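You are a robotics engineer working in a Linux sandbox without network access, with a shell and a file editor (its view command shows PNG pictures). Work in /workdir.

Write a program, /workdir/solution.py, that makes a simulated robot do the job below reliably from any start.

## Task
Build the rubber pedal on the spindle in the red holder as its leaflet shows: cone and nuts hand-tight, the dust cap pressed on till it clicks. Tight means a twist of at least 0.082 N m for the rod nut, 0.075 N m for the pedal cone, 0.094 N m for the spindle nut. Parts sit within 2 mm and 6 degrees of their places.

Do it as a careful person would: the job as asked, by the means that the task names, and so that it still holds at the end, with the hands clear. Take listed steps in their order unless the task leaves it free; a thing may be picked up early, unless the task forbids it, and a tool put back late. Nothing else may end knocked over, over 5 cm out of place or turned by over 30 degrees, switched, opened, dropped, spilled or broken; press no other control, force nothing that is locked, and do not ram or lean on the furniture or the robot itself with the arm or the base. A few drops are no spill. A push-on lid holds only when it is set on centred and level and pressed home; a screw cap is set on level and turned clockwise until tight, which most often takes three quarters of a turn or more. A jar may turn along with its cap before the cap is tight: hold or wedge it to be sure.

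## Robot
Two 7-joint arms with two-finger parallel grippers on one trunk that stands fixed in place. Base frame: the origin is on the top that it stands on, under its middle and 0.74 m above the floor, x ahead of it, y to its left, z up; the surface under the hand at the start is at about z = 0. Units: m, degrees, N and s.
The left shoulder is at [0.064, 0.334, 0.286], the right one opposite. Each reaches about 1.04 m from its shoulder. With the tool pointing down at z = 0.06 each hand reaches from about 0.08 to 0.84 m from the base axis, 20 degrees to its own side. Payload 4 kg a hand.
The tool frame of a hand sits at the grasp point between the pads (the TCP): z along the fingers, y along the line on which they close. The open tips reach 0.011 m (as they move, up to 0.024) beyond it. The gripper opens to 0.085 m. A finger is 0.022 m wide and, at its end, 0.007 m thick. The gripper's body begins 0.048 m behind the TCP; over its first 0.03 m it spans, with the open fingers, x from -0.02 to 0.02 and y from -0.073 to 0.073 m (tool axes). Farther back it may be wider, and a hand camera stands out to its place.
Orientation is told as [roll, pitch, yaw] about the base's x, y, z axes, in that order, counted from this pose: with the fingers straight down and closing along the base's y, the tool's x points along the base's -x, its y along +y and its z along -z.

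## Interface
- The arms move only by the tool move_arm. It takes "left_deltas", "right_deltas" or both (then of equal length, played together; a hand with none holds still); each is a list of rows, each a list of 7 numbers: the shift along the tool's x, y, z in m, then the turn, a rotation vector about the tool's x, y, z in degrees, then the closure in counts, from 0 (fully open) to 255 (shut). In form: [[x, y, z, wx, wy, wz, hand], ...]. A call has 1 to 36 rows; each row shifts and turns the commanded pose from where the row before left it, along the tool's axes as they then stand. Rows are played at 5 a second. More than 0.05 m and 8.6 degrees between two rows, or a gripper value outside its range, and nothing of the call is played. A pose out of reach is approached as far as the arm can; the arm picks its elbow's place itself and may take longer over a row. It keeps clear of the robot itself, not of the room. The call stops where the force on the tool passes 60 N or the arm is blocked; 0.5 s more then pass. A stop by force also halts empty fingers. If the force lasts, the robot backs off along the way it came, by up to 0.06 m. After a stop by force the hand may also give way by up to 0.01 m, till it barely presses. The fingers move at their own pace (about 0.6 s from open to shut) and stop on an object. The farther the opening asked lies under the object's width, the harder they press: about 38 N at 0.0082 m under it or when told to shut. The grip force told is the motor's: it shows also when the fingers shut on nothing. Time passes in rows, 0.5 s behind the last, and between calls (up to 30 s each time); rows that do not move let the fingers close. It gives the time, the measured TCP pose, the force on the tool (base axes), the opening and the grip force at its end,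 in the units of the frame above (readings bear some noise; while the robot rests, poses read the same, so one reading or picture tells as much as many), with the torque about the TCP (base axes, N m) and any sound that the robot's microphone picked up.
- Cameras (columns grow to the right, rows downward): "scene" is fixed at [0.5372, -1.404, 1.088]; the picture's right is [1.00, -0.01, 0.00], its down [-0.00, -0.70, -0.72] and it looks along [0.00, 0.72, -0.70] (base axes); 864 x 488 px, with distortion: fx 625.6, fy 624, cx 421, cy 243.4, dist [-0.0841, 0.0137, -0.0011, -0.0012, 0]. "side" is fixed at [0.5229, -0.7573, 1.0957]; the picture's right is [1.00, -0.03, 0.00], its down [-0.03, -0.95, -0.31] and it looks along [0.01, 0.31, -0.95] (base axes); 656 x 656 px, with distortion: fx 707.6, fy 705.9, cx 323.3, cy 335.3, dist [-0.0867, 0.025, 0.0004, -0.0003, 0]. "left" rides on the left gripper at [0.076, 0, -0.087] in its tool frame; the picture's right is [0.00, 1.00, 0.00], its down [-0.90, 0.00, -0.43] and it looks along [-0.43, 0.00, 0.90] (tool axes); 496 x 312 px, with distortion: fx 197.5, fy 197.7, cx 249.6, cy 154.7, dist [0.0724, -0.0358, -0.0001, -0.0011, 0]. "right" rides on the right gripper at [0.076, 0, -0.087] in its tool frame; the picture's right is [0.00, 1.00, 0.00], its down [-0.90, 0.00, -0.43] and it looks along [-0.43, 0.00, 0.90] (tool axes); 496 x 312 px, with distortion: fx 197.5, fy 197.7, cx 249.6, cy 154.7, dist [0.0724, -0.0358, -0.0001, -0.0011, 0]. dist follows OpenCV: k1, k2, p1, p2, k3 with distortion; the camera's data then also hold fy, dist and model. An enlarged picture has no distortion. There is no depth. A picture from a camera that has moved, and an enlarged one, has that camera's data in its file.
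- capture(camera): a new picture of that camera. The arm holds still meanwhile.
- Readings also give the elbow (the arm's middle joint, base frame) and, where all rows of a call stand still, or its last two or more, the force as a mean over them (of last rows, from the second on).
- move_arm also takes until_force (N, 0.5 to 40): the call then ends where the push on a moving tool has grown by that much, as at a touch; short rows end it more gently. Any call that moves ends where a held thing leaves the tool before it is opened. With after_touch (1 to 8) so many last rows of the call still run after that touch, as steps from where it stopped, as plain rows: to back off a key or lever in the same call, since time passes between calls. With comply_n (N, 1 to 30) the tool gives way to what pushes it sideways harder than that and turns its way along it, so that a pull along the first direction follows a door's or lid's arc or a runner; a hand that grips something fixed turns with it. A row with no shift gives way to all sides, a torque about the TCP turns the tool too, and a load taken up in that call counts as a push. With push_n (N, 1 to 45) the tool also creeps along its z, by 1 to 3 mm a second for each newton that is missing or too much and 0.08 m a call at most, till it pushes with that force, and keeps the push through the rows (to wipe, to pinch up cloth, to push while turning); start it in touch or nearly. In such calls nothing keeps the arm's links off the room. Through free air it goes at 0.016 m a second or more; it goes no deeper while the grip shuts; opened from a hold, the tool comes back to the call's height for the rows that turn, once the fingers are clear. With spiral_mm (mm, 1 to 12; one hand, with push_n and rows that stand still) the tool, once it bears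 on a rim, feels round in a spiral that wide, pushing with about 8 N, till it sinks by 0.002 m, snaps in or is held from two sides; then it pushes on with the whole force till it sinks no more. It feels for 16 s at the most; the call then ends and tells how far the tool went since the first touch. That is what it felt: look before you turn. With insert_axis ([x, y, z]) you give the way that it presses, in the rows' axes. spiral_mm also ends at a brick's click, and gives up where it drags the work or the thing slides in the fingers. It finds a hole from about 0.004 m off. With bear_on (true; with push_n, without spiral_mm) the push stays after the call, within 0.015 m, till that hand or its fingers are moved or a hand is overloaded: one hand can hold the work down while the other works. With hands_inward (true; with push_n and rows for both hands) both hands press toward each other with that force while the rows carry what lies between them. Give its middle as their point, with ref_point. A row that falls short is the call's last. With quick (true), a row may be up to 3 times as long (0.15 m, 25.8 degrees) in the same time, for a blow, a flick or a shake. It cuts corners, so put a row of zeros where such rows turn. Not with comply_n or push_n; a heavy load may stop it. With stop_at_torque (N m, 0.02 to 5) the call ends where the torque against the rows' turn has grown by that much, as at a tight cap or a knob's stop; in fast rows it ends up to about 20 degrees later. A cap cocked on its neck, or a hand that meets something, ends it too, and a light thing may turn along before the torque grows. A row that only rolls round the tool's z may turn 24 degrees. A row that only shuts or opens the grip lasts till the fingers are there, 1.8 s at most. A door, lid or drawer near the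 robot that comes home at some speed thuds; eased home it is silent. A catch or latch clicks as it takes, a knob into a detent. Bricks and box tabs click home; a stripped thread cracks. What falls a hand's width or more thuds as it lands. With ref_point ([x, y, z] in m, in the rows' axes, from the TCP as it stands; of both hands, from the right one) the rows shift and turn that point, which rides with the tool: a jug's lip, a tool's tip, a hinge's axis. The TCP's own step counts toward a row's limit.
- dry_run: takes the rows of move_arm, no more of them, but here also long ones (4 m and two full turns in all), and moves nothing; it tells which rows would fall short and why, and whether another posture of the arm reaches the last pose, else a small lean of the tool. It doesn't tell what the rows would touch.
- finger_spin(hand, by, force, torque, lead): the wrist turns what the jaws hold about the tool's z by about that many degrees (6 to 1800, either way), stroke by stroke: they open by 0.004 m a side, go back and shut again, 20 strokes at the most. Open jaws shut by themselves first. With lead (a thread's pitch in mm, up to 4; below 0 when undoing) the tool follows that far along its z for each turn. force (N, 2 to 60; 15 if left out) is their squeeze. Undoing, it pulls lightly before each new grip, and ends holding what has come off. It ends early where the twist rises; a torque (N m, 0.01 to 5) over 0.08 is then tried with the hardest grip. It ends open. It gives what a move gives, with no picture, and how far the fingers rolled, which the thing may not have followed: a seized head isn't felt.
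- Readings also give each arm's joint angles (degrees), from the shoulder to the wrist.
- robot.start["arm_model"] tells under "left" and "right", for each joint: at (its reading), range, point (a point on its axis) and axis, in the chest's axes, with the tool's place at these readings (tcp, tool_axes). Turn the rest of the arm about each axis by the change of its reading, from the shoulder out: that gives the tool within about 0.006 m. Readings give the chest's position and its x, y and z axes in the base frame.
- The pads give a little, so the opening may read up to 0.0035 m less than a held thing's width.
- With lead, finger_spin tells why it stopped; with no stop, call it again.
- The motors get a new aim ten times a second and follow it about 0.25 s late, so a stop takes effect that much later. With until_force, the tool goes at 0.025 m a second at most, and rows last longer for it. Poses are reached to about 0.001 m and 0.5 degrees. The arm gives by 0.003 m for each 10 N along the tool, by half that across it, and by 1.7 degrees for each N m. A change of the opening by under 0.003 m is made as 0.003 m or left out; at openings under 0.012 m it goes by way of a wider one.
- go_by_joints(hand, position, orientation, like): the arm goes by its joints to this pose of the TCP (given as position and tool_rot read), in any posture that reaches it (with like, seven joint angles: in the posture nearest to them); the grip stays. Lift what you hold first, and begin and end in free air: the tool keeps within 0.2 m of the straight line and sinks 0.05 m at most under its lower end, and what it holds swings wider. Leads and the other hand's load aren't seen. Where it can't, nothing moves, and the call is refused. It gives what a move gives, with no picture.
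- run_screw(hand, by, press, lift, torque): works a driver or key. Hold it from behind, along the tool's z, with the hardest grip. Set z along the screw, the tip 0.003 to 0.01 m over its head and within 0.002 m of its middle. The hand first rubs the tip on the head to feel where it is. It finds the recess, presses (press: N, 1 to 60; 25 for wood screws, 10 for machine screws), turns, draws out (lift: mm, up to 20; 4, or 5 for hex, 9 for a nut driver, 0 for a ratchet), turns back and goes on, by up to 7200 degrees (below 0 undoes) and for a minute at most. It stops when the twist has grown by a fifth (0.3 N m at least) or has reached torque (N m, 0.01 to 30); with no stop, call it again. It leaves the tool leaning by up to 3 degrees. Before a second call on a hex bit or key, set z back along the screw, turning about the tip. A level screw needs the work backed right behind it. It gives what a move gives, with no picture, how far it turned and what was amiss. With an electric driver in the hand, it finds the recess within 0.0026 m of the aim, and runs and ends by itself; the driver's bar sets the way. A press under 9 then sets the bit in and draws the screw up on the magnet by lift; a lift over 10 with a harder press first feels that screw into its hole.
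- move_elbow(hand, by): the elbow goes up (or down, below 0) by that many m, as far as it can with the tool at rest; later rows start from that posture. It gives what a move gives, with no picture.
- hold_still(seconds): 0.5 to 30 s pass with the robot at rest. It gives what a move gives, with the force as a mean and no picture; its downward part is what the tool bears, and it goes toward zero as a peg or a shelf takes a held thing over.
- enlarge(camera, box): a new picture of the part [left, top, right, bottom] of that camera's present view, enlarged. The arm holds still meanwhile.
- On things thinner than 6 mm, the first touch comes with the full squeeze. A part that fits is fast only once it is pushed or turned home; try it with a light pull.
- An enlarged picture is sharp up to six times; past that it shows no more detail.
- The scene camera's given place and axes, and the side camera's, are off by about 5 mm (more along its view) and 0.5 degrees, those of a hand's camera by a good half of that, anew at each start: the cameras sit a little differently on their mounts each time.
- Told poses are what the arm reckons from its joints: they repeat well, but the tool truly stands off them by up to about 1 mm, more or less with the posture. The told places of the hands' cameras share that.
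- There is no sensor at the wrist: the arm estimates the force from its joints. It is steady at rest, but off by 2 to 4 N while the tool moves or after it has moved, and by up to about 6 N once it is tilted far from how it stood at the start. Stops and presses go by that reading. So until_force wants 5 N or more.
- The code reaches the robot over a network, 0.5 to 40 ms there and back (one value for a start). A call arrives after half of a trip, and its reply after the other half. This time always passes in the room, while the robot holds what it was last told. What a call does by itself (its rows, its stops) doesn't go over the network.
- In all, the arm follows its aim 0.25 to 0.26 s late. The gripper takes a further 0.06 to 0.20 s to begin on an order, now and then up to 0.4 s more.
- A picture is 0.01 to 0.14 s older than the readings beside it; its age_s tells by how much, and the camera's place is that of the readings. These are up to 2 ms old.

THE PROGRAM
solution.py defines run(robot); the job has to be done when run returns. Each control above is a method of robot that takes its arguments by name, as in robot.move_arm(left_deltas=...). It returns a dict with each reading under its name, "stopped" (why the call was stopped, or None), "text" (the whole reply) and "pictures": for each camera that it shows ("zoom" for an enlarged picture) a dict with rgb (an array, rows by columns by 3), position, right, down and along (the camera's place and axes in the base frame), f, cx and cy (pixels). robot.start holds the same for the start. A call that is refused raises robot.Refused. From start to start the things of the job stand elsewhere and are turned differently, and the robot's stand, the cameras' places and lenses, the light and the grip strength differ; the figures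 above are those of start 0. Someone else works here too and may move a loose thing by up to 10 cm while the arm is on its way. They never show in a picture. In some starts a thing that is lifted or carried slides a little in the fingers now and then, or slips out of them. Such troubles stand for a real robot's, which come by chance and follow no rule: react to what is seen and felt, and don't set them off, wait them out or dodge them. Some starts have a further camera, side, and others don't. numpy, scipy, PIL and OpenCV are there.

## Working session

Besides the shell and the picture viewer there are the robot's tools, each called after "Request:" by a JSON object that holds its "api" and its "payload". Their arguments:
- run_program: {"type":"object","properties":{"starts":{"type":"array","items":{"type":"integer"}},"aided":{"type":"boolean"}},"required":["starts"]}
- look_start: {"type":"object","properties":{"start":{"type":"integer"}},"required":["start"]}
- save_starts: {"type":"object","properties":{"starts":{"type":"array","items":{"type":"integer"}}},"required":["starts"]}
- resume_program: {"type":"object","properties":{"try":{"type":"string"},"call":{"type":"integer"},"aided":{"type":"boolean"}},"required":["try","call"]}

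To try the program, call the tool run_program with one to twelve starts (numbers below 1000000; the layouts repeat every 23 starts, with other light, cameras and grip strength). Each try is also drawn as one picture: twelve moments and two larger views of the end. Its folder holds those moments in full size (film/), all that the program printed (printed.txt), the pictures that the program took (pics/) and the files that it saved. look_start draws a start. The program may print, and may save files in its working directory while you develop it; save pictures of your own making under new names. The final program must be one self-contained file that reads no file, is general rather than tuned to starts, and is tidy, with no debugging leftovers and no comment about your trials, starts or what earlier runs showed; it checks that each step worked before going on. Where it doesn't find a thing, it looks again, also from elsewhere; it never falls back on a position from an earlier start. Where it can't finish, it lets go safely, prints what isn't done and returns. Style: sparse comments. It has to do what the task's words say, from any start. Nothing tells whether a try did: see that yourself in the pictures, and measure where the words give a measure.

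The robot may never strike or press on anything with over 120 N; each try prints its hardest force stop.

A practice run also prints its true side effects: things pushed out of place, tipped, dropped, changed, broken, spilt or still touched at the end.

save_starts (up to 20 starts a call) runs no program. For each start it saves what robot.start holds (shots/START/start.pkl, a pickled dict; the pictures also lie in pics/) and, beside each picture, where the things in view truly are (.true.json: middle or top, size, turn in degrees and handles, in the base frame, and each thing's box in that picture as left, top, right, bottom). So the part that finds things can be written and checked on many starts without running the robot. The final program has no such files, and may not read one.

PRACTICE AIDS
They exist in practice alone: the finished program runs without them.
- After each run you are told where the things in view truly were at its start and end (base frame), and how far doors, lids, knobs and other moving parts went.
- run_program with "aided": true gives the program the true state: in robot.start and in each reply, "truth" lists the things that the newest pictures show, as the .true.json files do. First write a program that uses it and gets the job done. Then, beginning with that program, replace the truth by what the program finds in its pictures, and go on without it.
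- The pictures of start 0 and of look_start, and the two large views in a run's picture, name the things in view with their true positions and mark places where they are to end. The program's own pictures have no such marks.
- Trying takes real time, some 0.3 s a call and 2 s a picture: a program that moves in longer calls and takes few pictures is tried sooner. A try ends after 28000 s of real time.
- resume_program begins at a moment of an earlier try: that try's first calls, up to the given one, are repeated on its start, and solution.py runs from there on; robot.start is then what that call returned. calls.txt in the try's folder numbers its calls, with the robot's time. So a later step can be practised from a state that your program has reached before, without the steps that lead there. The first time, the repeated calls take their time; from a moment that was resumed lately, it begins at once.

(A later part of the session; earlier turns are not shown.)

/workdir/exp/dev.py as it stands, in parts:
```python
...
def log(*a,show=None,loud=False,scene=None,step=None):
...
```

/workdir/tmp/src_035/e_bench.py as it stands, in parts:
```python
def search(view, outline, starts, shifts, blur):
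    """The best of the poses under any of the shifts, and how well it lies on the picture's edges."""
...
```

```bash
cd /workdir && for s in 38 40; do echo == $s; grep -E "STEP (9|10|13|15)|spin |tighten|inspect (rod nut|spindle|cone)|WORLD (rod|spindle) nut|HEARD" runs/035_start$s/log.txt | cut -c1-210; done; grep -h -E "inspect (rod nut|spindle nut|cone)" runs/03[035]_*/log.txt | awk '{print}' | python3 -c "
import sys,re
z={}
for l in sys.stdin:
    m=re.search(r'inspect (\D+) \[(.*?)\]',l); z.setdefault(m[1],[]).append(float(m[2].split()[2]))
import numpy as np
for k,v in z.items(): print(k,len(v),np.sort(v).round(1)[[0,5,len(v)//2]],np.sort(v).round(1)[-14:])"
```

```text
== 38
[377] === STEP 9 rod nut
[409] spin 720.00 5 None [ 2.03  0.31 -3.39] [-180.34   -0.75   -0.3 ] 19.20
[411] spin 580.00 4 the grip shut on nothing [2.13 1.01 2.21] [-39.64  -0.85  -0.4 ] 0.00
[417] inspect rod nut [-0.18 -0.09  1.17] 18.84 0.70 #116
[425] tighten 0.14 None [-90.   0.   0.] gap 12.00 12.00 [-1.  -1.5  0.4]
[432] inspect rod nut [-0.06 -0.1   0.84] -11.25 0.65 #118
[439] tighten 0.14 None [-90.   0.   0.] gap 12.00 12.00 [-1.5 -0.5 -0.6]
[446] inspect rod nut [ 0.03 -0.02  1.41] 18.88 0.72 #120
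[453] tighten 0.12 stopped in row 5 (right hand): the torque grew by the amount asked; the commanded pose is now the measured one [-9.96  0.1   0.08] gap 12.00 12.00 [-1.  -0.2  0.6]
[460] inspect rod nut [-0.03 -0.07  1.07] 12.67 0.65 #122
[461]   WORLD rod nut [ 713. -375.  116.] holder [ 28.8  -0.7 116.2] yaw -156.00 tilt 0
[461] === STEP 10 rod nut
[493] spin 720.00 5 None [-1.98  0.09 -3.64] [-179.91   -0.54    0.3 ] 19.20
[495] spin 720.00 5 None [-2.28  0.59 -4.34] [-180.01   -0.44   -0.3 ] 19.20
[497] spin 682.00 6 the twist at the wrist rose to the torque asked for [-1.98  1.49 -6.14] [-117.71    0.36    1.  ] 19.20
[503] inspect rod nut [-0.73  0.25 -0.21] 2.18 0.68 #131
[509] tighten 0.14 stopped in row 14 (right hand): the torque grew by the amount asked; the commanded pose is now the measured one [-31.19   0.3    0.  ] gap 12.00 12.00 [-1.4 -1.4  1.2]
[516] inspect rod nut [-0.05  0.15 -1.  ] 32.12 0.74 #133
[517]   WORLD rod nut [ 673. -333.  114.] holder [-29.2   0.7 114.2] yaw 107.00 tilt 0
[561] HEARD thud
[626] === STEP 13 cone
[642] HEARD thud
[743] spin 720.00 5 None [ 0.78  1.43 -2.12] [-180.14   -0.6     0.  ] 28.40
[745] spin 337.00 4 the twist at the wrist rose to the torque asked for [ 0.18  1.53 -3.02] [-103.74    0.1    -0.6 ] 28.80
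[751] inspect cone [-0.25  0.07  1.13] -0.00 0.65 #185
[757] tighten 0.13 stopped in row 3 (right hand): the torque grew by the amount asked; the commanded pose is now the measured one [-4.82  0.    0.2 ] gap 18.80 18.80 [-1.1 -0.6 -0.4]
[764] inspect cone [-0.28 -0.06  0.1 ] 0.00 0.69 #187
[793] === STEP 15 spindle nut
[821] spin 637.00 5 the grip shut on nothing [ 0.33 -0.56  1.55] [-43.12  -0.8    0.  ] 0.00
[827] inspect spindle nut [ 0.3  -0.14  2.98] 20.27 0.71 #205
[834] tighten 0.16 None [-90.   0.   0.] gap 12.70 12.70 [ 0.7 -0.1  0.2]
[841] inspect spindle nut [-0.13  0.1   2.76] -9.75 0.77 #207
[847] tighten 0.16 None [-90.   0.   0.] gap 12.70 12.70 [-1.7 -0.2 -0.2]
[854] inspect spindle nut [ 0.34 -0.05  2.62] 20.30 0.77 #209
[860] tighten 0.14 None [-90.   0.   0.] gap 12.70 12.70 [-3.5 -0.4  0.1]
[867] inspect spindle nut [0.13 0.09 2.34] -9.57 0.82 #211
[873] tighten 0.12 stopped in row 4 (right hand): the torque grew by the amount asked; the commanded pose is now the measured one [-7.28 -0.1   0.  ] gap 12.70 12.70 [-0.2 -2.   1. ]
[880] inspect spindle nut [-0.07 -0.1   2.62] -16.70 0.82 #213
[881]   WORLD spindle nut [ 693. -354.  136.] holder [ -0.2  -0.  136.2] yaw -62.00 tilt 0
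[895] HEARD thud
[1013] HEARD snap
== 40
[383] === STEP 9 rod nut
[411] spin 720.00 5 None [-0.14  0.36 -1.56] [-180.63   -1.1     0.4 ] 19.10
[413] spin 720.00 5 None [1.06 0.76 2.64] [-179.73   -1.5     0.7 ] 85.00
[415] spin 0.00 0 the grip shut on nothing [-0.94 -1.34  0.94] [ 0.27 -0.4   0.1 ] 0.00
[421] inspect rod nut [-0.34  0.68  2.87] 31.53 0.66 #116
[427] tighten 0.14 None [-90.   0.   0.] gap 11.90 11.90 [ 0.5 -1.1 -1.3]
[434] inspect rod nut [-1.11 -0.35  2.52] 1.91 0.54 #118
[441] tighten 0.14 stopped in row 12 (right hand): the torque grew by the amount asked; the commanded pose is now the measured one [-27.23  -0.25   0.13] gap 11.90 11.90 [-0.1 -0.1 -1.3]
[448] inspect rod nut [-0.74 -0.07  2.02] -24.52 0.66 #120
[449]   WORLD rod nut [ 677. -339.  116.] holder [ 28.5   0.  117. ] yaw -70.00 tilt 0
[449] === STEP 10 rod nut
[478] spin 720.00 5 None [ 0.07  1.32 -1.48] [-180.17   -0.5    -0.  ] 19.10
[480] spin 720.00 5 None [ 0.17 -1.18 -2.88] [-180.07   -0.2    -0.1 ] 19.10
[482] spin 682.00 6 the twist at the wrist rose to the torque asked for [ 0.57 -0.68 -5.28] [-120.07   -0.6    -0.7 ] 19.10
[488] inspect rod nut [-1.29 -1.12  0.76] 0.07 0.66 #129
[496] tighten 0.14 stopped in row 14 (right hand): the torque grew by the amount asked; the commanded pose is now the measured one [-31.25   0.36   0.07] gap 11.90 12.20 [ 0.  -0.1  1.4]
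[503] inspect rod nut [ 0.02  0.59 -0.59] -28.12 0.68 #131
[504]   WORLD rod nut [ 637. -298.  114.] holder [-28.8   0.9 115. ] yaw 47.00 tilt 1
[515] HEARD thud
[591] HEARD thud
[732] === STEP 13 cone
[745] HEARD thud
[896] spin 720.00 5 None [ 0.34  0.4  -1.7 ] [-180.63   -0.2    -0.9 ] 28.80
[898] spin 320.00 4 the twist at the wrist rose to the torque asked for [ 0.64  0.3  -0.8 ] [-103.03   -0.5    -0.7 ] 28.80
[904] inspect cone [ 0.18  0.26 -0.51] 0.00 0.59 #219
[910] tighten 0.13 stopped in row 4 (right hand): the torque grew by the amount asked; the commanded pose is now the measured one [-7.73  0.   -0.1 ] gap 18.70 18.70 [0.7 0.6 1.1]
[917] inspect cone [-0.09  0.03  0.31] -0.00 0.58 #221
[930] HEARD thud
rod nut 101 [-3.8 -1.7 -0.2] [ 0.8  1.   1.1  1.2  1.4  2.   2.5  2.9  4.3  5.3  5.6  6.2  7.4 12.7]
cone 34 [-1.5 -0.8 -0.2] [-0.2 -0.1 -0.1 -0.1  0.   0.   0.   0.1  0.1  0.3  0.3  0.4  0.7  1.1]
spindle nut 27 [-2.4 -1.1 -0.7] [-0.7 -0.6 -0.6 -0.4 -0.3  0.1  2.3  2.6  2.6  2.8  3.   4.6  5.1  5.2]
```

```bash
cd /workdir && grep -h "\] spin " runs/0[23]*/log.txt | sed 's/.*spin [0-9.]* [0-9]* //; s/\[.*//' | sort | uniq -c; grep "\] spin " runs/0[23]*/log.txt | grep -v -E "None|twist at the wrist rose" | cut -c1-170; echo; grep "\] spin " runs/0[23]*/log.txt | awk '$NF>30 || $NF<15' | grep None | cut -c1-170;  sed -n '815,830p' runs/035_start38/calls.txt | cut -c1-250; grep -h "\] tighten" runs/03*/log.txt | sed 's/.*measured one//; s/.*None/N/' | awk '{gsub(/\[/," "); printf "%s ", ($1=="N"?"N":int($1))}'
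```

```text
     14 
    194 None 
      1 it turns too hard, or the strokes slip, at about 0.13 N m 
      2 it turns too hard, or the strokes slip, at about 0.15 N m 
     10 the grip shut on nothing 
      8 the jaws are shut, and hold nothing 
    121 the twist at the wrist rose to the torque asked for 
runs/026_start11/log.txt:[571] spin 550.00 5 it turns too hard, or the strokes slip, at about 0.15 N m [ 0.22 -0.29 -1.35] [-201.56   -0.6     0.5 ] 28.80
runs/026_start11/log.txt:[573] spin 237.00 4 it turns too hard, or the strokes slip, at about 0.15 N m [ 0.22 -0.19 -1.05] [-75.36   0.     0.3 ] 28.80
runs/026_start11/log.txt:[645] spin 680.00 6 it turns too hard, or the strokes slip, at about 0.13 N m [ 0.35 -0.65  0.74] [-151.26    0.6    -0.  ] 20.90
runs/026_start6/log.txt:[478] spin 31.00 1 the grip shut on nothing [ 9.52 -3.13  7.02] [-26.68  -0.    -1.2 ] 0.00
runs/026_start6/log.txt:[716] spin 680.00 5 the grip shut on nothing [-0.43  0.34  5.83] [-140.67    1.1     1.5 ] 3.10
runs/026_start7/log.txt:[451] spin 31.00 1 the grip shut on nothing [14.82 -7.22  3.82] [23.65 -0.2   1.1 ] 28.90
runs/026_start7/log.txt:[453] spin 0.00 0 the jaws are shut, and hold nothing [18.92 -4.12  3.52] [4.05 0.3  0.7 ] 32.00
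runs/026_start7/log.txt:[455] spin 0.00 0 the jaws are shut, and hold nothing [18.92 -4.22  3.72] [3.55 0.7  0.7 ] 32.00
runs/026_start7/log.txt:[457] spin 0.00 0 the jaws are shut, and hold nothing [19.02 -4.32  3.72] [3.65 0.5  1.  ] 32.00
runs/026_start7/log.txt:[459] spin 0.00 0 the jaws are shut, and hold nothing [19.02 -4.32  3.82] [3.85 0.5  1.1 ] 32.00
runs/026_start7/log.txt:[461] spin 0.00 0 the jaws are shut, and hold nothing [19.02 -4.32  3.82] [3.55 0.5  1.1 ] 32.00
runs/026_start7/log.txt:[463] spin 0.00 0 the jaws are shut, and hold nothing [18.82 -4.42  3.82] [3.75 0.9  1.  ] 32.00
runs/026_start8/log.txt:[455] spin 32.00 1 the grip shut on nothing [13.93 -4.52  2.69] [23.09 -1.1   0.4 ] 29.20
runs/026_start8/log.txt:[457] spin 1.00 1 the grip shut on nothing [15.53  5.98 -1.11] [-12.31   0.4    0.1 ] 0.00
runs/026_start8/log.txt:[459] spin 41.00 1 the grip shut on nothing [-16.87  -1.42  -1.61] [-27.41  -0.3    0.1 ] 0.00
runs/030_start10/log.txt:[471] spin 0.00 0 the jaws are shut, and hold nothing [ 0.82  0.7  -0.16] [-0.02  0.13  0.05] 0.00
runs/030_start10/log.txt:[539] spin 0.00 0 the jaws are shut, and hold nothing [-0.92  0.06 -1.04] [ 0.01 -0.1  -0.3 ] 0.00
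runs/030_start12/log.txt:[391] spin 684.00 5 the grip shut on nothing [0.38 0.59 3.6 ] [-119.65   -0.9     0.7 ] 0.00
runs/035_start38/log.txt:[411] spin 580.00 4 the grip shut on nothing [2.13 1.01 2.21] [-39.64  -0.85  -0.4 ] 0.00
runs/035_start38/log.txt:[821] spin 637.00 5 the grip shut on nothing [ 0.33 -0.56  1.55] [-43.12  -0.8    0.  ] 0.00
runs/035_start40/log.txt:[415] spin 0.00 0 the grip shut on nothing [-0.94 -1.34  0.94] [ 0.27 -0.4   0.1 ] 0.00

runs/020_start0/log.txt:[615] spin 0.05 70.00 3 True [-79.1   0.1   0. ] None [('outer plate', -45.0), ('brass washer', -29.0), ('rod nut', 78.0), ('pedal cone', -125.0),
runs/020_start0/log.txt:[618] spin 0.05 9.00 2 True [-17.8  -0.    0. ] None [('outer plate', -45.0), ('brass washer', -29.0), ('rod nut', 78.0), ('pedal cone', -125.0), 
runs/020_start0/log.txt:[621] spin 0.07 27.00 2 True [ 3.8 -0.   0.3] None [('outer plate', -45.0), ('brass washer', -30.0), ('rod nut', 78.0), ('pedal cone', -125.0), ('
runs/020_start0/log.txt:[624] spin 0.08 2.00 2 True [-4.7  0.1 -0.2] None [('outer plate', -45.0), ('brass washer', -30.0), ('rod nut', 78.0), ('pedal cone', -125.0), ('s
runs/020_start0/log.txt:[627] spin 0.10 2.00 2 True [-7.7 -0.1 -0.2] None [('outer plate', -45.0), ('brass washer', -30.0), ('rod nut', 78.0), ('pedal cone', -125.0), ('s
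runs/020_start0/log.txt:[648] spin 0.20 105.00 4 True [-82.    0.2   0.2] None [('outer plate', -45.0), ('brass washer', -35.0), ('rod nut', 78.0), ('pedal cone', -129.0)
runs/020_start0/log.txt:[651] spin 0.25 22.00 2 True [-26.5  -0.    0.2] None [('outer plate', -45.0), ('brass washer', -36.0), ('rod nut', 78.0), ('pedal cone', -130.0),
runs/020_start0/log.txt:[654] spin 0.30 21.00 2 True [-32.8  -0.1   0.3] None [('outer plate', -45.0), ('brass washer', -36.0), ('rod nut', 78.0), ('pedal cone', -129.0),
runs/035_start40/log.txt:[413] spin 720.00 5 None [1.06 0.76 2.64] [-179.73   -1.5     0.7 ] 85.00
815 1506.0 s move_arm
816 1507.3 s move_arm
817 1508.5 s move_arm
818 1511.0 s move_arm
819 1512.5 s move_arm
820 1514.0 s move_arm
821 1577.2 s finger_spin
822 1578.5 s move_arm
823 1579.8 s move_arm
824 1580.9 s move_arm
825 1580.9 s enlarge
826 1583.3 s move_arm
827 1583.3 s enlarge
828 1584.7 s move_arm
829 1590.1 s move_arm
830 1591.6 s move_arm
-58 -35 N -4 -9 -27 -15 -4 -10 -60 -21 -24 -5 -16 -14 -3 -3 -9 -47 -3 -32 -38 N N -2 -15 -8 N -1 -9 -48 -28 -15 -11 -28 N -8 -3 -68 -4 -6 -1 -2 -1 N N -13 -23 -35 -15 -32 -6 -15 -32 -1 -37 -3 N N -9 -31 -4 N N N -7 -13 N -27 -31 -7 -28 -21 -34 -34 -12 -14 -35 -3 -4 
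```

```bash
cd /workdir && python3 - <<'EOF'
import re,glob,numpy as np
rows={}
for f in sorted(glob.glob('runs/03[035]_*/log.txt')):
    step=None;k=0;tot=0
    for l in open(f):
        m=re.search(r'STEP (\d+)',l)
        if m: step=int(m[1]);k=0;tot=0
        m=re.search(r'\] spin (\S+) (\d+) (.*?) \[(.*?)\] \[(.*?)\] (\S+)',l)
        if m:
            tot+=float(m[1]); d=[float(x) for x in m[4].split()]; a=[float(x) for x in m[5].split()]
            rows.setdefault((min(step,10) if step<11 else step) if step!=9 else 10,[]).append((k,m[3][:9],np.hypot(*d[:2]),d[2]+tot/360,np.hypot(*a[1:]),tot,f[5:17]))
            k+=1
for s,v in rows.items():
    print('step',s,len(v))
    for k in range(4):
        w=[r for r in v if r[0]==k]
        if w: print('  call',k,len(w),'lat',np.percentile([r[2] for r in w],[10,50,90,100]).round(1),'dz',np.percentile([r[3] for r in w],[0,10,50,90,100]).round(1),'tilt',np.percentile([r[4] for r in w],[50,100]).round(1))
    print('  totals',sorted(int(r[5]) for r in v if r[1].startswith('the twist')))
EOF
```

```text
step 10 131
  call 0 42 lat [0.5 1.2 2.1 3.1] dz [-1.9 -1.3 -0.2  1.1  2.4] tilt [0.7 1.2]
  call 1 42 lat [0.5 1.2 1.7 2.8] dz [-1.8 -1.1  0.3  1.6  6.6] tilt [0.7 1.7]
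  call 2 40 lat [0.5 1.1 2.1 2.5] dz [-2.2 -1.   0.4  1.6  9.5] tilt [0.8 1.5]
  call 3 7 lat [0.4 0.8 1.4 1.4] dz [-0.3 -0.3 -0.   0.3  0.5] tilt [0.4 0.5]
  totals [1892, 1976, 2121, 2121, 2122, 2122, 2122, 2122, 2122, 2122, 2122, 2122, 2122, 2122, 2122, 2122, 2122, 2122, 2122, 2122, 2122, 2122, 2122, 2122, 2123, 2124, 2124, 2124, 2124, 2124, 2125, 2128, 2162, 2163, 2169, 2169, 2178, 2178]
step 13 34
  call 0 16 lat [0.6 1.1 1.6 2.1] dz [-0.7 -0.1  0.4  2.3  2.8] tilt [0.5 0.9]
  call 1 16 lat [0.7 1.1 1.5 2. ] dz [-0.7 -0.6  0.4  1.6  2.1] tilt [0.6 1.4]
  call 2 1 lat [0.7 0.7 0.7 0.7] dz [5.3 5.3 5.3 5.3 5.3] tilt [1. 1.]
  call 3 1 lat [1. 1. 1. 1.] dz [5.3 5.3 5.3 5.3 5.3] tilt [1. 1.]
  totals [1012, 1040, 1040, 1040, 1040, 1040, 1040, 1041, 1041, 1041, 1041, 1056, 1057, 1065, 1272]
step 15 28
  call 0 10 lat [0.3 0.6 1.5 1.6] dz [-0.8 -0.8  0.3  2.5  3.3] tilt [0.6 1. ]
  call 1 9 lat [0.4 0.8 1.4 1.5] dz [-0.5 -0.2  0.5  0.8  0.9] tilt [0.7 1. ]
  call 2 9 lat [0.6 0.9 1.4 1.7] dz [-0.6 -0.6  0.4  1.   1.2] tilt [0.5 1.1]
  totals [2096, 2101, 2101, 2101, 2101, 2101, 2102, 2117, 2125]
```

```bash
cd /workdir && grep -l -i -E "torque" exp/*.py; ls runs | sed 's/_.*//' | uniq -c | tr '\n' ' '; for r in runs/02[0-5]_start0; do echo == $r; grep -i -E "spin|twist|torq|tight|turn" $r/log.txt | cut -c1-130 | head -40; done 2>/dev/null | head -150
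```

```text
exp/base.py
exp/e10.py
exp/e11.py
exp/e13.py
exp/e7.py
exp/e8.py
exp/e9.py
      1 002       1 003       1 004       1 005       1 006       2 007       1 008       1 009       1 010       1 011       1 012       1 013       1 014       1 015       1 016       1 017       1 018       1 019       1 020       2 021      10 022       1 023       1 024       1 025      12 026       1 027       1 028       1 029      12 030       6 031       3 032      12 033      12 034      12 035 == runs/020_start0
[613] [('outer plate', -45.0), ('brass washer', -29.0), ('rod nut', 78.0), ('pedal cone', -125.0), ('spindle nut', -45.0)]
[615] spin 0.05 70.00 3 True [-79.1   0.1   0. ] None [('outer plate', -45.0), ('brass washer', -29.0), ('rod nut', 78.0), ('pedal
[618] spin 0.05 9.00 2 True [-17.8  -0.    0. ] None [('outer plate', -45.0), ('brass washer', -29.0), ('rod nut', 78.0), ('pedal 
[621] spin 0.07 27.00 2 True [ 3.8 -0.   0.3] None [('outer plate', -45.0), ('brass washer', -30.0), ('rod nut', 78.0), ('pedal co
[624] spin 0.08 2.00 2 True [-4.7  0.1 -0.2] None [('outer plate', -45.0), ('brass washer', -30.0), ('rod nut', 78.0), ('pedal con
[627] spin 0.10 2.00 2 True [-7.7 -0.1 -0.2] None [('outer plate', -45.0), ('brass washer', -30.0), ('rod nut', 78.0), ('pedal con
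[630] spin 0.10 28.00 2 True [ 4.5 -0.   0.2] None [('outer plate', -45.0), ('brass washer', -35.0), ('rod nut', 78.0), ('pedal co
[633] spin 0.12 22.00 2 True [-30.3   0.1   0.2] None [('outer plate', -45.0), ('brass washer', -34.0), ('rod nut', 78.0), ('pedal
[636] spin 0.12 1.00 2 True [-2.   0.1  0. ] None [('outer plate', -45.0), ('brass washer', -30.0), ('rod nut', 78.0), ('pedal con
[639] spin 0.15 22.00 2 True [-29.    0.1  -0.1] None [('outer plate', -45.0), ('brass washer', -34.0), ('rod nut', 78.0), ('pedal
[642] spin 0.15 32.00 2 True [ 7.7 -0.   0. ] None [('outer plate', -45.0), ('brass washer', -35.0), ('rod nut', 78.0), ('pedal co
[645] spin 0.18 32.00 2 True [ 0.2 -0.   0.1] None [('outer plate', -45.0), ('brass washer', -35.0), ('rod nut', 78.0), ('pedal co
[648] spin 0.20 105.00 4 True [-82.    0.2   0.2] None [('outer plate', -45.0), ('brass washer', -35.0), ('rod nut', 78.0), ('peda
[651] spin 0.25 22.00 2 True [-26.5  -0.    0.2] None [('outer plate', -45.0), ('brass washer', -36.0), ('rod nut', 78.0), ('pedal
[654] spin 0.30 21.00 2 True [-32.8  -0.1   0.3] None [('outer plate', -45.0), ('brass washer', -36.0), ('rod nut', 78.0), ('pedal
== runs/021_start0
== runs/023_start0
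[80] found spindle nut [ 740.65 -509.56   -0.37] 77.53 0.78
== runs/024_start0
[382] spin 720.00 5 None [0.23 0.89 3.78] [-180.05   -0.5     0.4 ] 19.20
[384] spin 720.00 5 None [ 0.63 -0.61  2.28] [-180.55   -0.1     0.1 ] 19.20
[386] spin 720.00 5 None [ 0.33 -0.31  0.88] [-180.25   -0.2    -0.4 ] 19.20
[388] spin 22.00 2 the twist at the wrist rose to the torque asked for [ 0.83 -0.71  1.18] [-32.15   0.2    0.4 ] 19.20
[390] spin 32.00 2 the twist at the wrist rose to the torque asked for [ 1.03 -1.61  0.28] [18.95 -0.3   0.1 ] 21.30
[427] spin 720.00 5 None [-0.22  2.05  2.68] [-180.58   -0.5    -0.4 ] 19.20
[429] spin 720.00 5 None [-1.12  1.75  2.68] [-180.18    0.6    -0.2 ] 19.20
[431] spin 720.00 5 None [-0.72  0.75  0.38] [-180.08   -0.7    -0.8 ] 19.20
[433] spin 31.00 2 the twist at the wrist rose to the torque asked for [-0.92  0.85 -0.42] [23.62 -0.6  -0.3 ] 19.20
[435] spin 44.00 2 the twist at the wrist rose to the torque asked for [-0.12 -0.05  0.08] [-48.98  -0.2   -0.  ] 21.30
[539] spin 720.00 5 None [-0.68 -0.18  2.5 ] [-180.16   -0.1     0.2 ] 28.80
[541] spin 346.00 4 the twist at the wrist rose to the torque asked for [-0.18  0.82 -1.6 ] [-125.26   -0.1    -0.4 ] 28.50
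[543] spin 2.00 2 the twist at the wrist rose to the torque asked for [-0.38  0.22  0.7 ] [-10.56  -0.1   -0.1 ] 28.80
== runs/025_start0
[578] === STEP 15 spindle nut 1.95
[580] sight spindle nut [ 740.1  -509.92   -0.31] 76.83 1.00 0.92 #7
[580] grip spindle nut 5.81 [-13.17   5.    -0.  ] 13 room 25.00
[613] spin 720.00 5 None [0.77 0.63 3.28] [-179.76    0.8    -0.3 ] 20.00
[615] spin 720.00 5 None [0.27 0.33 1.58] [-179.66    0.5    -0.4 ] 20.00
[617] spin 681.00 6 the twist at the wrist rose to the torque asked for [-0.03  0.23 -0.02] [-147.96    1.1    -0.6 ] 20.50
[619] spin 2.00 2 the twist at the wrist rose to the torque asked for [-0.13  0.03 -0.02] [-12.56  -0.2    0.2 ] 21.30
[626] inspect spindle nut [-0.09 -0.05 -0.36] -12.65 0.68 #12
```

```bash
cd /workdir && for e in e7 e8 e9 e10 e11 e13; do echo "#### $e"; cat exp/$e.py | cut -c1-220; done | head -150; for r in 014 015 016 017 018 019; do echo == $r; cat runs/${r}_*/printed.txt | cut -c1-170 | head -24; done
```

```text
#### e7
def run(robot):
    robot=Counted(robot); job=restore(Handler,robot,'009_start0/state_outer.pkl'); hand=job.hand
    try:
        def one(kind): return min((p for p in job.parts if p.kind is kind and not p.fitted),key=lambda p:p.pose.p[0])
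        kind=ROD_NUT; LABEL[0]=kind.name; part=one(kind)
        seat=job.holder@Pose(ROD*toward(0)+kind.seat*UP)
        job.pick(part,seat,True)
        pose,above=job.fit(seat,121,ROD_END,seat.moved(-72*UP))
        save(job,'nut_hover')
        for z in (121,119,117,115,113):
            if job.lower_to(z,1) or job.height()>z+2.5: break
        snap(job,'nut0',half=50,z=115)
        for i in range(4):
            o=hand.read(robot.finger_spin(hand='right',by=360,lead=1.0,torque=0.1)); hand.sync()
            log(o['text'][:900].replace('\n',' | ') if i==0 else o['text'][-500:].replace('\n',' | ')); log(list(o.keys()) if i==0 else '',angles_of(hand.pose.R),job.height())
            snap(job,f'nut{i+1}',half=50,z=115)
    except Trouble as e: log('TROUBLE',e,loud=True)
    finally: dump()
#### e8
def run(robot):
    robot=Counted(robot); job=restore(Handler,robot,'010_start0/state_nut_hover.pkl'); hand=job.hand; CALLS[0]=335; hand.sync()
    def spin(name,by,n,torque):
        for i in range(n):
            o=hand.read(robot.finger_spin(hand='right',by=by,lead=1.0,torque=torque)); hand.sync()
            log(brief(o)); log(angles_of(hand.pose.R),job.height(),o['stopped'])
            snap(job,f'{name}{i+1}',half=50,z=115)
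            if o['stopped'] or o['fingers rolled']<by-10: break
    try:
        def one(kind): return min((p for p in job.parts if p.kind is kind and not p.fitted),key=lambda p:p.pose.p[0])
        spin('nut',1440,2,0.11)
        spin('nutb',90,1,0.11)
        job.let_go(60); save(job,'nut')
        kind=CUP; LABEL[0]=kind.name; part=one(kind); seat=job.holder.moved(kind.seat*UP)
        for kind,z in ((CUP,107),(RACE,112),(CONE,125)):
            LABEL[0]=kind.name; part=one(kind); seat=job.holder.moved(z*UP); kind.tilt=0
            job.pick(part,seat,kind is CONE)
            pose,above=job.fit(seat,SPINDLE_TOP,SPINDLE,job.holder)
            if job.lower_to(SPINDLE_TOP-3,1): raise Trouble('hit')
            for z in np.arange(SPINDLE_TOP-6,z+above-4,-3):
                if job.lower_to(z,1) or job.height()>z+2.5: break
            snap(job,kind.name+'0',half=50,z=115)
            if kind is CONE:
                save(job,'cone_on'); spin('cone',1800,6,0.1)
            job.let_go(60); part.pose=pose
            job.camera.look(pose(kind.hull),8)
            snap(job,kind.name+'1',half=50,z=115); save(job,kind.name)
    except Trouble as e: log('TROUBLE',e,loud=True)
    finally: dump()
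#### e9
def run(robot):
    robot=Counted(robot); job=restore(Handler,robot,'008_start0/state_barrel.pkl'); hand=job.hand
    def spin(name,by,n,torque,axis,heading):
        for i in range(n):
            o=hand.read(robot.finger_spin(hand='right',by=by,lead=1.0,torque=torque)); hand.sync()
            log(brief(o)); log(angles_of(hand.pose.R),(hand.pose@job.grip).p-axis.p)
            snap(job,f'{name}{i+1}',half=50,z=115)
            if o['stopped'] or o['fingers rolled']<by-10: break
    try:
        for p in job.parts:
            if p.fitted: p.pose.p[2]=p.kind.seat
        def one(kind): return min((p for p in job.parts if p.kind is kind and not p.fitted),key=lambda p:p.pose.p[0])
        blocks=[]
        for side in (0,180):
            kind=BLOCK; LABEL[0]=kind.name; part=one(kind)
            seat=job.holder@Pose(ROD*toward(side)+kind.seat*UP,about_z(side))
            job.pick(part,seat)
            pose,above=job.fit(seat,121,ROD_END,seat.moved(-3*UP))
            if job.lower_to(121-6,1): raise Trouble('hit')
            job.lower_to(kind.seat+above+4,3); job.lower_to(kind.seat+above-(above==0)*3,1)
            job.let_go(60); part.pose=pose; blocks.append(part)
            save(job,f'block{side}')
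        for k,b in enumerate(blocks):
            kind=REFLECTOR; LABEL[0]=kind.name; part=one(kind)
            seat=b.pose@Pose([9.2,0,11])
            job.pick(part,seat)
            pose,above=job.fit(seat,107,block_top_outline,b.pose)
            job.lower_to(105,1); hand.shift(-2*b.pose.R[:,0],1); log('in',b.pose.inverse()((hand.pose@job.grip).p),hand.force)
            job.lower_to(99,1); log('in',b.pose.inverse()((hand.pose@job.grip).p),hand.force)
            if job.height()>101.5: raise Trouble('hit')
            hand.shift(1*b.pose.R[:,0]-UP,1)
            job.lower_to(kind.seat+above,2)
            job.let_go(30); part.pose=pose
            job.camera.look(pose(kind.hull),8)
            snap(job,f'all refl{k}'); save(job,f'refl{k}')
        kind=OUTER_PLATE; LABEL[0]=kind.name; part=one(kind); seat=job.holder.moved(kind.seat*UP)
        job.pick(part,seat)
        pose,above=job.fit(seat,SPINDLE_TOP,rods_outline,job.holder.moved(38*UP))
        job.lower_to(126,3); job.hand.settle(pose.moved(18*UP)@job.grip.inverse())
        job.lower_to(kind.seat+above-(above==0)*3,1)
        job.let_go(60); part.pose=pose
        save(job,f'outer')
        for side in (0,180):
            kind=ROD_NUT; LABEL[0]=kind.name; part=one(kind)
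            seat=job.holder@Pose(ROD*toward(side)+kind.seat*UP,about_z(15))
            job.pick(part,seat,True)
            pose,above=job.fit(seat,121,ROD_END,seat.moved(-72*UP))
            job.lower_to(113,1); spin('nut',1800,3,0.11,pose,0)
            job.let_go(60); part.pose=pose; save(job,f'nut{side}')
        for kind,z in ((CUP,107),(RACE,112),(CONE,125)):
            LABEL[0]=kind.name; part=one(kind); seat=job.holder.moved(z*UP); kind.tilt=0
            job.pick(part,seat,kind is CONE)
            pose,above=job.fit(seat,SPINDLE_TOP,SPINDLE,job.holder)
            if job.lower_to(SPINDLE_TOP-3,1): raise Trouble('hit')
            for z in np.arange(SPINDLE_TOP-6,z+above-4,-3):
                if job.lower_to(z,1) or job.height()>z+2.5: break
            snap(job,kind.name+'0',half=50,z=115)
            if kind is CONE:
                save(job,'cone_on'); spin('cone',1800,6,0.1,pose,0)
            job.let_go(60); part.pose=pose
            job.camera.look(pose(kind.hull),8)
            snap(job,kind.name+'1',half=50,z=115); save(job,kind.name)
    except Trouble as e: log('TROUBLE',e,loud=True)
    finally: dump()
#### e10
def run(robot):
    robot=Counted(robot); job=restore(Handler,robot,'012_start0/state_nut0.pkl'); hand=job.hand
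    def one(kind): return min((p for p in job.parts if p.kind is kind and not p.fitted),key=lambda p:p.pose.p[0])
    def spin(name,by,n,torque,axis):
        for i in range(n):
            t=robot.last['time_s']; h=hand.angles[0]
            o=hand.read(robot.finger_spin(hand='right',by=by,lead=1.0,torque=torque)); hand.sync()
            log('spin',by,o['fingers rolled'],o['strokes'],o['time_s']-t,o['stopped'],hand.angles-[h,0,0],(hand.pose@job.grip).p-axis.p)
            hand.play(hand.rows(hand.aim,vec(h,0,0),10)+hand.rest(1))
            if o['stopped']: break
        snap(job,name,half=50,z=115)
    try:
        hand.play(hand.rows(hand.aim,vec(0,0,0),10)+hand.rest(1))
        seat=job.holder@Pose(ROD*toward(0)+110*UP,about_z(15))
        hand.grip(19.5); T=Pose(seat.p+(2+tip_reach(19))*UP,attitude([0,0,0]))
        hand.move(T,step=5); hand.settle(T)
        job.grip=T.inverse()@seat; hand.shift(2.5*UP)
        for by in (90,180): spin('nut',by,1,0.11,seat)
        spin('nut',720,4,0.11,seat)
        hand.shift(60*UP,8)
        for kind,z in ((CUP,107),(RACE,112),(CONE,125)):
            LABEL[0]=kind.name; part=one(kind); seat=job.holder.moved(z*UP); kind.tilt=0
            job.pick(part,seat,kind is CONE)
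            pose,above=job.fit(seat,SPINDLE_TOP,SPINDLE,job.holder)
            if job.lower_to(SPINDLE_TOP-3,1): raise Trouble('hit')
            for z in np.arange(SPINDLE_TOP-6,z+above-4,-3):
                if job.lower_to(z,1) or job.height()>z+2.5: break
            snap(job,kind.name+'0',half=50,z=115)
            if kind is CONE:
                save(job,'cone_on'); spin('cone',720,14,0.1,pose)
            job.let_go(60); part.pose=pose
            job.camera.look(pose(kind.hull),8)
            snap(job,kind.name+'1',half=50,z=115); save(job,kind.name)
    except Trouble as e: log('TROUBLE',e,loud=True)
    finally: dump()
== 014
Traceback (most recent call last):
  File "solution.py", line 1031, in run
    for by in (90,180): spin('nut',by,1,0.11,seat)
                        ~~~~^^^^^^^^^^^^^^^^^^^^^^
  File "solution.py", line 1019, in spin
    t=robot.last['time_s']; h=hand.angles[0]
      ~~~~~~~~~~^^^^^^^^^^
KeyError: 'time_s'
== 015
== 016
TROUBLE the dust cap has been moved
== 017
== 018
== 019
```

```bash
cd /workdir && for r in runs/02[6-9]_* runs/03[12]_*; do n=$(grep -c -i -E "torq" $r/log.txt 2>/dev/null); echo -n "$r:$n "; done; echo; for r in runs/027* runs/028* runs/029*; do echo == $r; grep -i -E "torq|twist|tight" $r/log.txt | cut -c1-200 | head -40; done; cat exp/e16.py | cut -c1-240
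```

```text
runs/026_start1:8 runs/026_start10:0 runs/026_start11:8 runs/026_start12:0 runs/026_start2:0 runs/026_start3:8 runs/026_start4:2 runs/026_start5:0 runs/026_start6:9 runs/026_start7:3 runs/026_start8:9 runs/026_start9:2 runs/027_start1:6 runs/028_start1:0 runs/029_start1:0 runs/031_start0:0 runs/031_start11:0 runs/031_start12:0 runs/031_start16:0 runs/031_start3:0 runs/031_start5:0 runs/032_start10:0 runs/032_start14:0 runs/032_start2:0 
== runs/027_start1
[517] spin 685.00 6 the twist at the wrist rose to the torque asked for [-1.52 -1.34 -6.04] [-122.4    -0.58    0.38] 19.10
[532] STOPPED move_arm stopped in row 15 (right hand): the torque grew by the amount asked; the commanded pose is now the measured one
[532] tighten 0.14 stopped in row 15 (right hand): the torque grew by the amount asked; the commanded pose is now the measured one [-34.02  -0.33  -0.15] gap 12.10 12.50 38.00 [ 0.  -1.4  0.5]
[575] spin 18.00 2 the twist at the wrist rose to the torque asked for [ 0.68  0.9  -7.57] [-21.16  -0.2   -0.3 ] 19.10
[591] STOPPED move_arm stopped in row 6 (right hand): the torque grew by the amount asked; the commanded pose is now the measured one
[591] tighten 0.14 stopped in row 6 (right hand): the torque grew by the amount asked; the commanded pose is now the measured one [-13.7    0.07   0.07] gap 12.50 12.10 37.50 [-0.2  0.   0.6]
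== runs/028_start1
== runs/029_start1
def run(robot):
    import traceback,random
    robot=Counted(robot); job=Builder(robot); hand=job.hand
    rng=random.Random(int(1e5*robot.start['right_position'][0]))
    try:
        LABEL[0]='pano'; job.prepare(); save(job,0)
        # the hand from the side
        job.travel(Pose([480,-560,250],attitude([-90,0,0])))
        for gap in (85,36,10):
            hand.grip(gap); c=robot.start['pictures']['scene']; d=np.c_[c['right'],c['down'],c['along']].T@(hand.pose([0,0,-50])-1000*np.array(c['position']))
            u=d[:2]/d[2]*c['f']+[c['cx'],c['cy']]; h=100/d[2]*c['f']
            v=View(robot.enlarge(camera='scene',box=[float(x) for x in (u[0]-h,u[1]-h,u[0]+h,u[1]+h)])['pictures']['zoom'],Pose([0,0,0]))
            pickle.dump((v.rgb,v.f,v.centre,pk(v.camera),pk(hand.pose),hand.gap),open(f'side_{gap}.pkl','wb'))
        # flip and unflip
        job.travel(Pose(hand.shoulder+[420,0,110],attitude([0,0,0]))); log('q',hand.joints)
        hand.read(robot.go_by_joints(hand='right',position=(hand.pose.p/1000).tolist(),orientation=[0,0,180],like=[-165,-20,-165,70,0,90,0])); hand.sync(); log('flipped',hand.joints,hand.pose.p,hand.angles)
        job.travel(Pose([600,-400,220],attitude([-20,0,0]))); log('q',hand.joints)
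        job.untwist(); log('unflipped',hand.joints,hand.pose.p,hand.angles)
        def truth_of(part,near):
            job.travel(job.space().raised(Pose(hand.shoulder+[330,0,110],attitude([0,0,0])),300)); hand.wait(); hand.wait()
            c=robot.start['pictures']['scene']; CALLS[0]+=1
            T=robot.r.enlarge(camera='scene',box=[0,0,*map(float,c['rgb'].shape[1::-1])])['truth']
            others=[p.pose.p for p in job.parts if p.kind is part.kind and p is not part and not p.lost]
            T=[t for t in T if TRUE.get(t['name']) is part.kind and all(np.linalg.norm(1000*np.array(t['centre'])[:2]-o[:2])>12 for o in others)]
            return min(T,key=lambda t:np.linalg.norm(1000*np.array(t['centre'])[:2]-near[:2])) if T else None
        for kind in (REFLECTOR,BARREL,BLOCK,ROD_NUT,CONE,CAP,CUP,SPINDLE_NUT,WASHER,REFLECTOR,BLOCK,INNER_PLATE,RACE,OUTER_PLATE):
            part=[p for p in job.parts if p.kind is kind and not getattr(p,'used',0)][0]; part.used=1; LABEL[0]=kind.name
            try:
                job.untwist(); job.fetch(part,job.holder.moved(120*UP))
                rows=np.array(job.obstacles()); spots=job.holder(np.c_[lattice(range(-200,200,10),range(-200,100,10)),np.full(1200,3.)])
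                room=distances(spots,rows).min(0)-0.3*np.maximum(0,np.linalg.norm(spots-hand.shoulder*[1,1,0],axis=1)-600); spot_=spots[room.argmax()]
                way=toward(rng.uniform(0,360)); speed=rng.choice((11,22)); z=rng.choice((105,105,150))
                tool=Pose(spot_*[1,1,0]+z*UP-(5*speed+10)*way,(hand.pose@job.grip).R)@job.grip.inverse()
                job.travel(tool); r=hand.rows(hand.aim+5*speed*way,hand.angles,speed+.1); hand.count=closure(job.width+14); r+=hand.rows(hand.aim+4*speed*way,hand.angles,speed+.1)
                hand.play(r); job.held=None; hand.grip(job.width+14); job.rise(); part.lost=True
                t=truth_of(part,spot_); log('DROP',kind.name,'speed',speed*5,'z',z,'->',t and (np.round(1000*np.array(t['centre'])-spot_*[1,1,0]),'tilt',t['tilt'],'yaw',t['yaw']),loud=False)
                if t:
                    p=1000*np.array(t['centre']); job.scenery[len(job.scenery)]=solids(Pose(p*[1,1,0]),(0,0,0,0,max(kind.height/2,14) if t['tilt']>20 else 20,0,28 if t['tilt']>20 else kind.height))
                    if 20<t['tilt'] or kind in(WASHER,OUTER_PLATE):
                        job.set_gap(85); LABEL[0]='lying '+kind.name; job.overlook(p+30*UP,170); job.camera.look(p,45)
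            except (Trouble,robot.Refused) as e:
                log('TROUBLE',kind.name,e); job.recover()
                if job.held: job.put_back()
        LABEL[0]='after'; job.survey(); save(job,'end')
    except Exception as e: log('CRASH',traceback.format_exc()); print('CRASH',repr(e)[:100])
    finally: dump(truth=robot.truth,holder=pk(job.holder))
```

```bash
cd /workdir && grep -E "spin|nut" runs/020_start0/log.txt | sed "s/('outer plate', -45.0), //; s/('rod nut', 78.0), //" | cut -c1-190 | head -20; cat exp/e13.py | cut -c1-300; grep -n -B1 -A3 "torque" exp/e11.py | cut -c1-220 | head -40; grep -h -E "^\[[0-9]+\] (spin|tw|roll)" runs/01[5-9]*/log.txt | cut -c1-170 | head -50
```

```text
[613] [('brass washer', -29.0), ('pedal cone', -125.0), ('spindle nut', -45.0)]
[615] spin 0.05 70.00 3 True [-79.1   0.1   0. ] None [('brass washer', -29.0), ('pedal cone', -125.0), ('spindle nut', -125.0)]
[618] spin 0.05 9.00 2 True [-17.8  -0.    0. ] None [('brass washer', -29.0), ('pedal cone', -125.0), ('spindle nut', -124.0)]
[621] spin 0.07 27.00 2 True [ 3.8 -0.   0.3] None [('brass washer', -30.0), ('pedal cone', -125.0), ('spindle nut', -139.0)]
[624] spin 0.08 2.00 2 True [-4.7  0.1 -0.2] None [('brass washer', -30.0), ('pedal cone', -125.0), ('spindle nut', -144.0)]
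[627] spin 0.10 2.00 2 True [-7.7 -0.1 -0.2] None [('brass washer', -30.0), ('pedal cone', -125.0), ('spindle nut', -159.0)]
[630] spin 0.10 28.00 2 True [ 4.5 -0.   0.2] None [('brass washer', -35.0), ('pedal cone', -130.0), ('spindle nut', 167.0)]
[633] spin 0.12 22.00 2 True [-30.3   0.1   0.2] None [('brass washer', -34.0), ('pedal cone', -129.0), ('spindle nut', 164.0)]
[636] spin 0.12 1.00 2 True [-2.   0.1  0. ] None [('brass washer', -30.0), ('pedal cone', -125.0), ('spindle nut', 169.0)]
[639] spin 0.15 22.00 2 True [-29.    0.1  -0.1] None [('brass washer', -34.0), ('pedal cone', -129.0), ('spindle nut', 165.0)]
[642] spin 0.15 32.00 2 True [ 7.7 -0.   0. ] None [('brass washer', -35.0), ('pedal cone', -130.0), ('spindle nut', 161.0)]
[645] spin 0.18 32.00 2 True [ 0.2 -0.   0.1] None [('brass washer', -35.0), ('pedal cone', -130.0), ('spindle nut', 154.0)]
[648] spin 0.20 105.00 4 True [-82.    0.2   0.2] None [('brass washer', -35.0), ('pedal cone', -129.0), ('spindle nut', 113.0)]
[651] spin 0.25 22.00 2 True [-26.5  -0.    0.2] None [('brass washer', -36.0), ('pedal cone', -130.0), ('spindle nut', 111.0)]
[654] spin 0.30 21.00 2 True [-32.8  -0.1   0.3] None [('brass washer', -36.0), ('pedal cone', -129.0), ('spindle nut', 103.0)]
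def yaws(job):
    c=job.robot.start['pictures']['scene']
    d=np.c_[c['right'],c['down'],c['along']].T@(job.holder.p+[0,0,120]-1000*np.array(c['position']))
    u=d[:2]/d[2]*c['f']+[c['cx'],c['cy']]; h=50/d[2]*c['f']
    o=job.robot.enlarge(camera='scene',box=[float(x) for x in (u[0]-h,u[1]-h,u[0]+h,u[1]+h)])
    return [(t['name'],t['yaw']) for t in o['truth'] if t['name'] in ('pedal cone','spindle nut','brass washer','rod nut','outer plate') and t['centre'][2]>0.1]
def run(robot):
    robot=Counted(robot); job=restore(Handler,robot,'016_start0/state_nut_on.pkl'); hand=job.hand
    try:
        hand.wait(); hand.sync(); h=hand.angles[0]; hand.grip(22); log(yaws(job))
        for tq in (0.05,0.05,0.07,0.08,0.1,0.1,0.12,0.12,0.15,0.15,0.18,0.2,0.25,0.3):
            o=hand.read(robot.finger_spin(hand='right',by=180,lead=1.0,torque=tq)); hand.sync()
            log('spin',tq,o['fingers rolled'],o['strokes'],bool(o['stopped']),hand.angles-[h,0,0],o.get('heard'),yaws(job))
            hand.play(hand.rows(hand.aim,vec(h,0,0),10)+hand.rest(1))
        hand.shift(50*UP)
    except Trouble as e: log('TROUBLE',e,loud=True)
    finally: dump()
3-    def one(kind): return min((p for p in job.parts if p.kind is kind and not p.fitted),key=lambda p:p.pose.p[0])
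4:    def spin(name,by,n,torque,axis):
5-        for i in range(n):
6-            t=robot.last['time_s']; h=hand.angles[0]
7:            o=hand.read(robot.finger_spin(hand='right',by=by,lead=1.0,torque=torque)); hand.sync()
8-            log('spin',by,o['fingers rolled'],o['strokes'],o['time_s']-t,o['stopped'],hand.angles-[h,0,0],(hand.pose@job.grip).p-axis.p,hand.gap)
9-            hand.play(hand.rows(hand.aim,vec(h,0,0),10)+hand.rest(1))
10-            snap(job,name,half=50,z=115)
[328] spin 90 90.00 2 7.40 None [-89.9   0.1   0.1] [0.12 0.51 2.08]
[331] spin 180 180.00 2 9.30 None [-180.3   -0.1    0.1] [0.42 1.51 1.78]
[334] spin 720 720.00 5 68.30 None [-179.4   -0.4    0.3] [-0.94  0.72  0.58]
[336] spin 720 301.00 4 30.30 the twist at the wrist rose to the torque asked for [-72.6  -0.8   0.2] [-0.05  1.84 -0.12]
[516] spin 720 28.00 2 29.80 the grip shut on nothing [-40.64  13.9    5.6 ] [-1.92  3.11  0.6 ]
[539] spin 720 720.00 5 48.10 None [-180.4    0.7   -0.8] [-0.22  0.54 -0.72] 28.80
[542] spin 720 295.00 4 28.80 the twist at the wrist rose to the torque asked for [-67.2   0.1  -0.4] [-0.21  0.29 -0.53] 28.80
[611] spin 720 720.00 6 57.00 None [0.48 0.4  0.4 ] [-0.17  1.11  3.75] 21.30
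[614] spin 720 720.00 6 57.30 None [-0.12 -0.4  -0.1 ] [-0.28  0.29  2.85] 21.30
[617] spin 720 672.00 6 54.90 the twist at the wrist rose to the torque asked for [-112.22   -0.4    -0.1 ] [0.36 0.85 0.95] 21.30
[612] spin 0.12 87.00 3 the twist at the wrist rose to the torque asked for [-52.2  -0.    0. ] None [ -0.58   0.5  156.65]
[615] spin 0.12 38.00 2 the twist at the wrist rose to the torque asked for [-15.9   0.1   0.1] None [ -0.48   0.3  156.65]
[618] spin 0.15 17.00 2 the twist at the wrist rose to the torque asked for [-25.3  -0.    0.2] None [ -0.98   0.6  156.45]
[621] spin 0.20 11.00 2 the twist at the wrist rose to the torque asked for [-16.6   0.    0.1] None [ -0.88   0.6  156.15]
[624] spin 0.30 83.00 2 the twist at the wrist rose to the torque asked for [-49.2  -0.3   0.4] None [ -0.48   0.5  156.15]
[627] spin 0.45 120.00 2 None [-119.8   -0.     0. ] None [ -0.58   0.1  155.95]
[630] spin 0.70 120.00 2 None [-119.9   -0.     0. ] None [ -0.58  -0.   155.75]
[633] spin 1.00 120.00 2 None [-120.1   -0.1    0.1] None [ -0.68   0.2  155.25]
[636] spin 1.50 120.00 2 None [-120.3    0.1    0.2] None [ -0.58   0.2  154.75]
[616] spin 0.12 88.00 3 True [-51.5  -0.1   0. ] None [('outer plate', -45.0), ('brass washer', -30.0), ('rod nut', 78.0), ('pedal cone', -125.0), ('spindle nut', -156.0)
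[620] spin 0.12 37.00 2 True [-15.3  -0.    0. ] None [('outer plate', -45.0), ('brass washer', -30.0), ('rod nut', 78.0), ('pedal cone', -125.0), ('spindle nut', -158.0)
[624] spin 0.12 18.00 2 True [-21.1  -0.   -0.1] None [('outer plate', -45.0), ('brass washer', -35.0), ('rod nut', 78.0), ('pedal cone', -130.0), ('spindle nut', 174.0)]
[628] spin 0.12 2.00 2 True [-5.4 -0.   0. ] None [('outer plate', -45.0), ('brass washer', -35.0), ('rod nut', 78.0), ('pedal cone', -130.0), ('spindle nut', -170.0)]
[632] spin 0.15 2.00 2 True [-7.  -0.1 -0. ] None [('outer plate', -45.0), ('brass washer', -34.0), ('rod nut', 78.0), ('pedal cone', -130.0), ('spindle nut', -172.0)]
[636] spin 0.15 2.00 2 True [-7.8 -0.2  0.1] None [('outer plate', -45.0), ('brass washer', -34.0), ('rod nut', 78.0), ('pedal cone', -130.0), ('spindle nut', -173.0)]
[640] spin 0.18 2.00 2 True [-13.5  -0.2   0.1] None [('outer plate', -45.0), ('brass washer', -34.0), ('rod nut', 78.0), ('pedal cone', -130.0), ('spindle nut', -178.0)]
[644] spin 0.20 11.00 2 True [-16.6  -0.1   0.2] None [('outer plate', -45.0), ('brass washer', -34.0), ('rod nut', 78.0), ('pedal cone', -130.0), ('spindle nut', 179.0)]
[648] spin 0.25 55.00 2 True [-29.   -0.    0.1] None [('outer plate', -45.0), ('brass washer', -33.0), ('rod nut', 78.0), ('pedal cone', -129.0), ('spindle nut', 166.0)]
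[652] spin 0.30 73.00 2 True [-46.6  -0.2   0.4] None [('outer plate', -45.0), ('brass washer', -34.0), ('rod nut', 78.0), ('pedal cone', -130.0), ('spindle nut', 150.0)]
[656] spin 0.35 120.00 2 False [-120.2   -0.     0.1] None [('outer plate', -45.0), ('brass washer', -34.0), ('rod nut', 78.0), ('pedal cone', -130.0), ('spindle nut', 14
[660] spin 0.40 120.00 2 False [-120.2   -0.2   -0.2] None [('outer plate', -45.0), ('brass washer', -34.0), ('rod nut', 78.0), ('pedal cone', -130.0), ('spindle nut', 13
```

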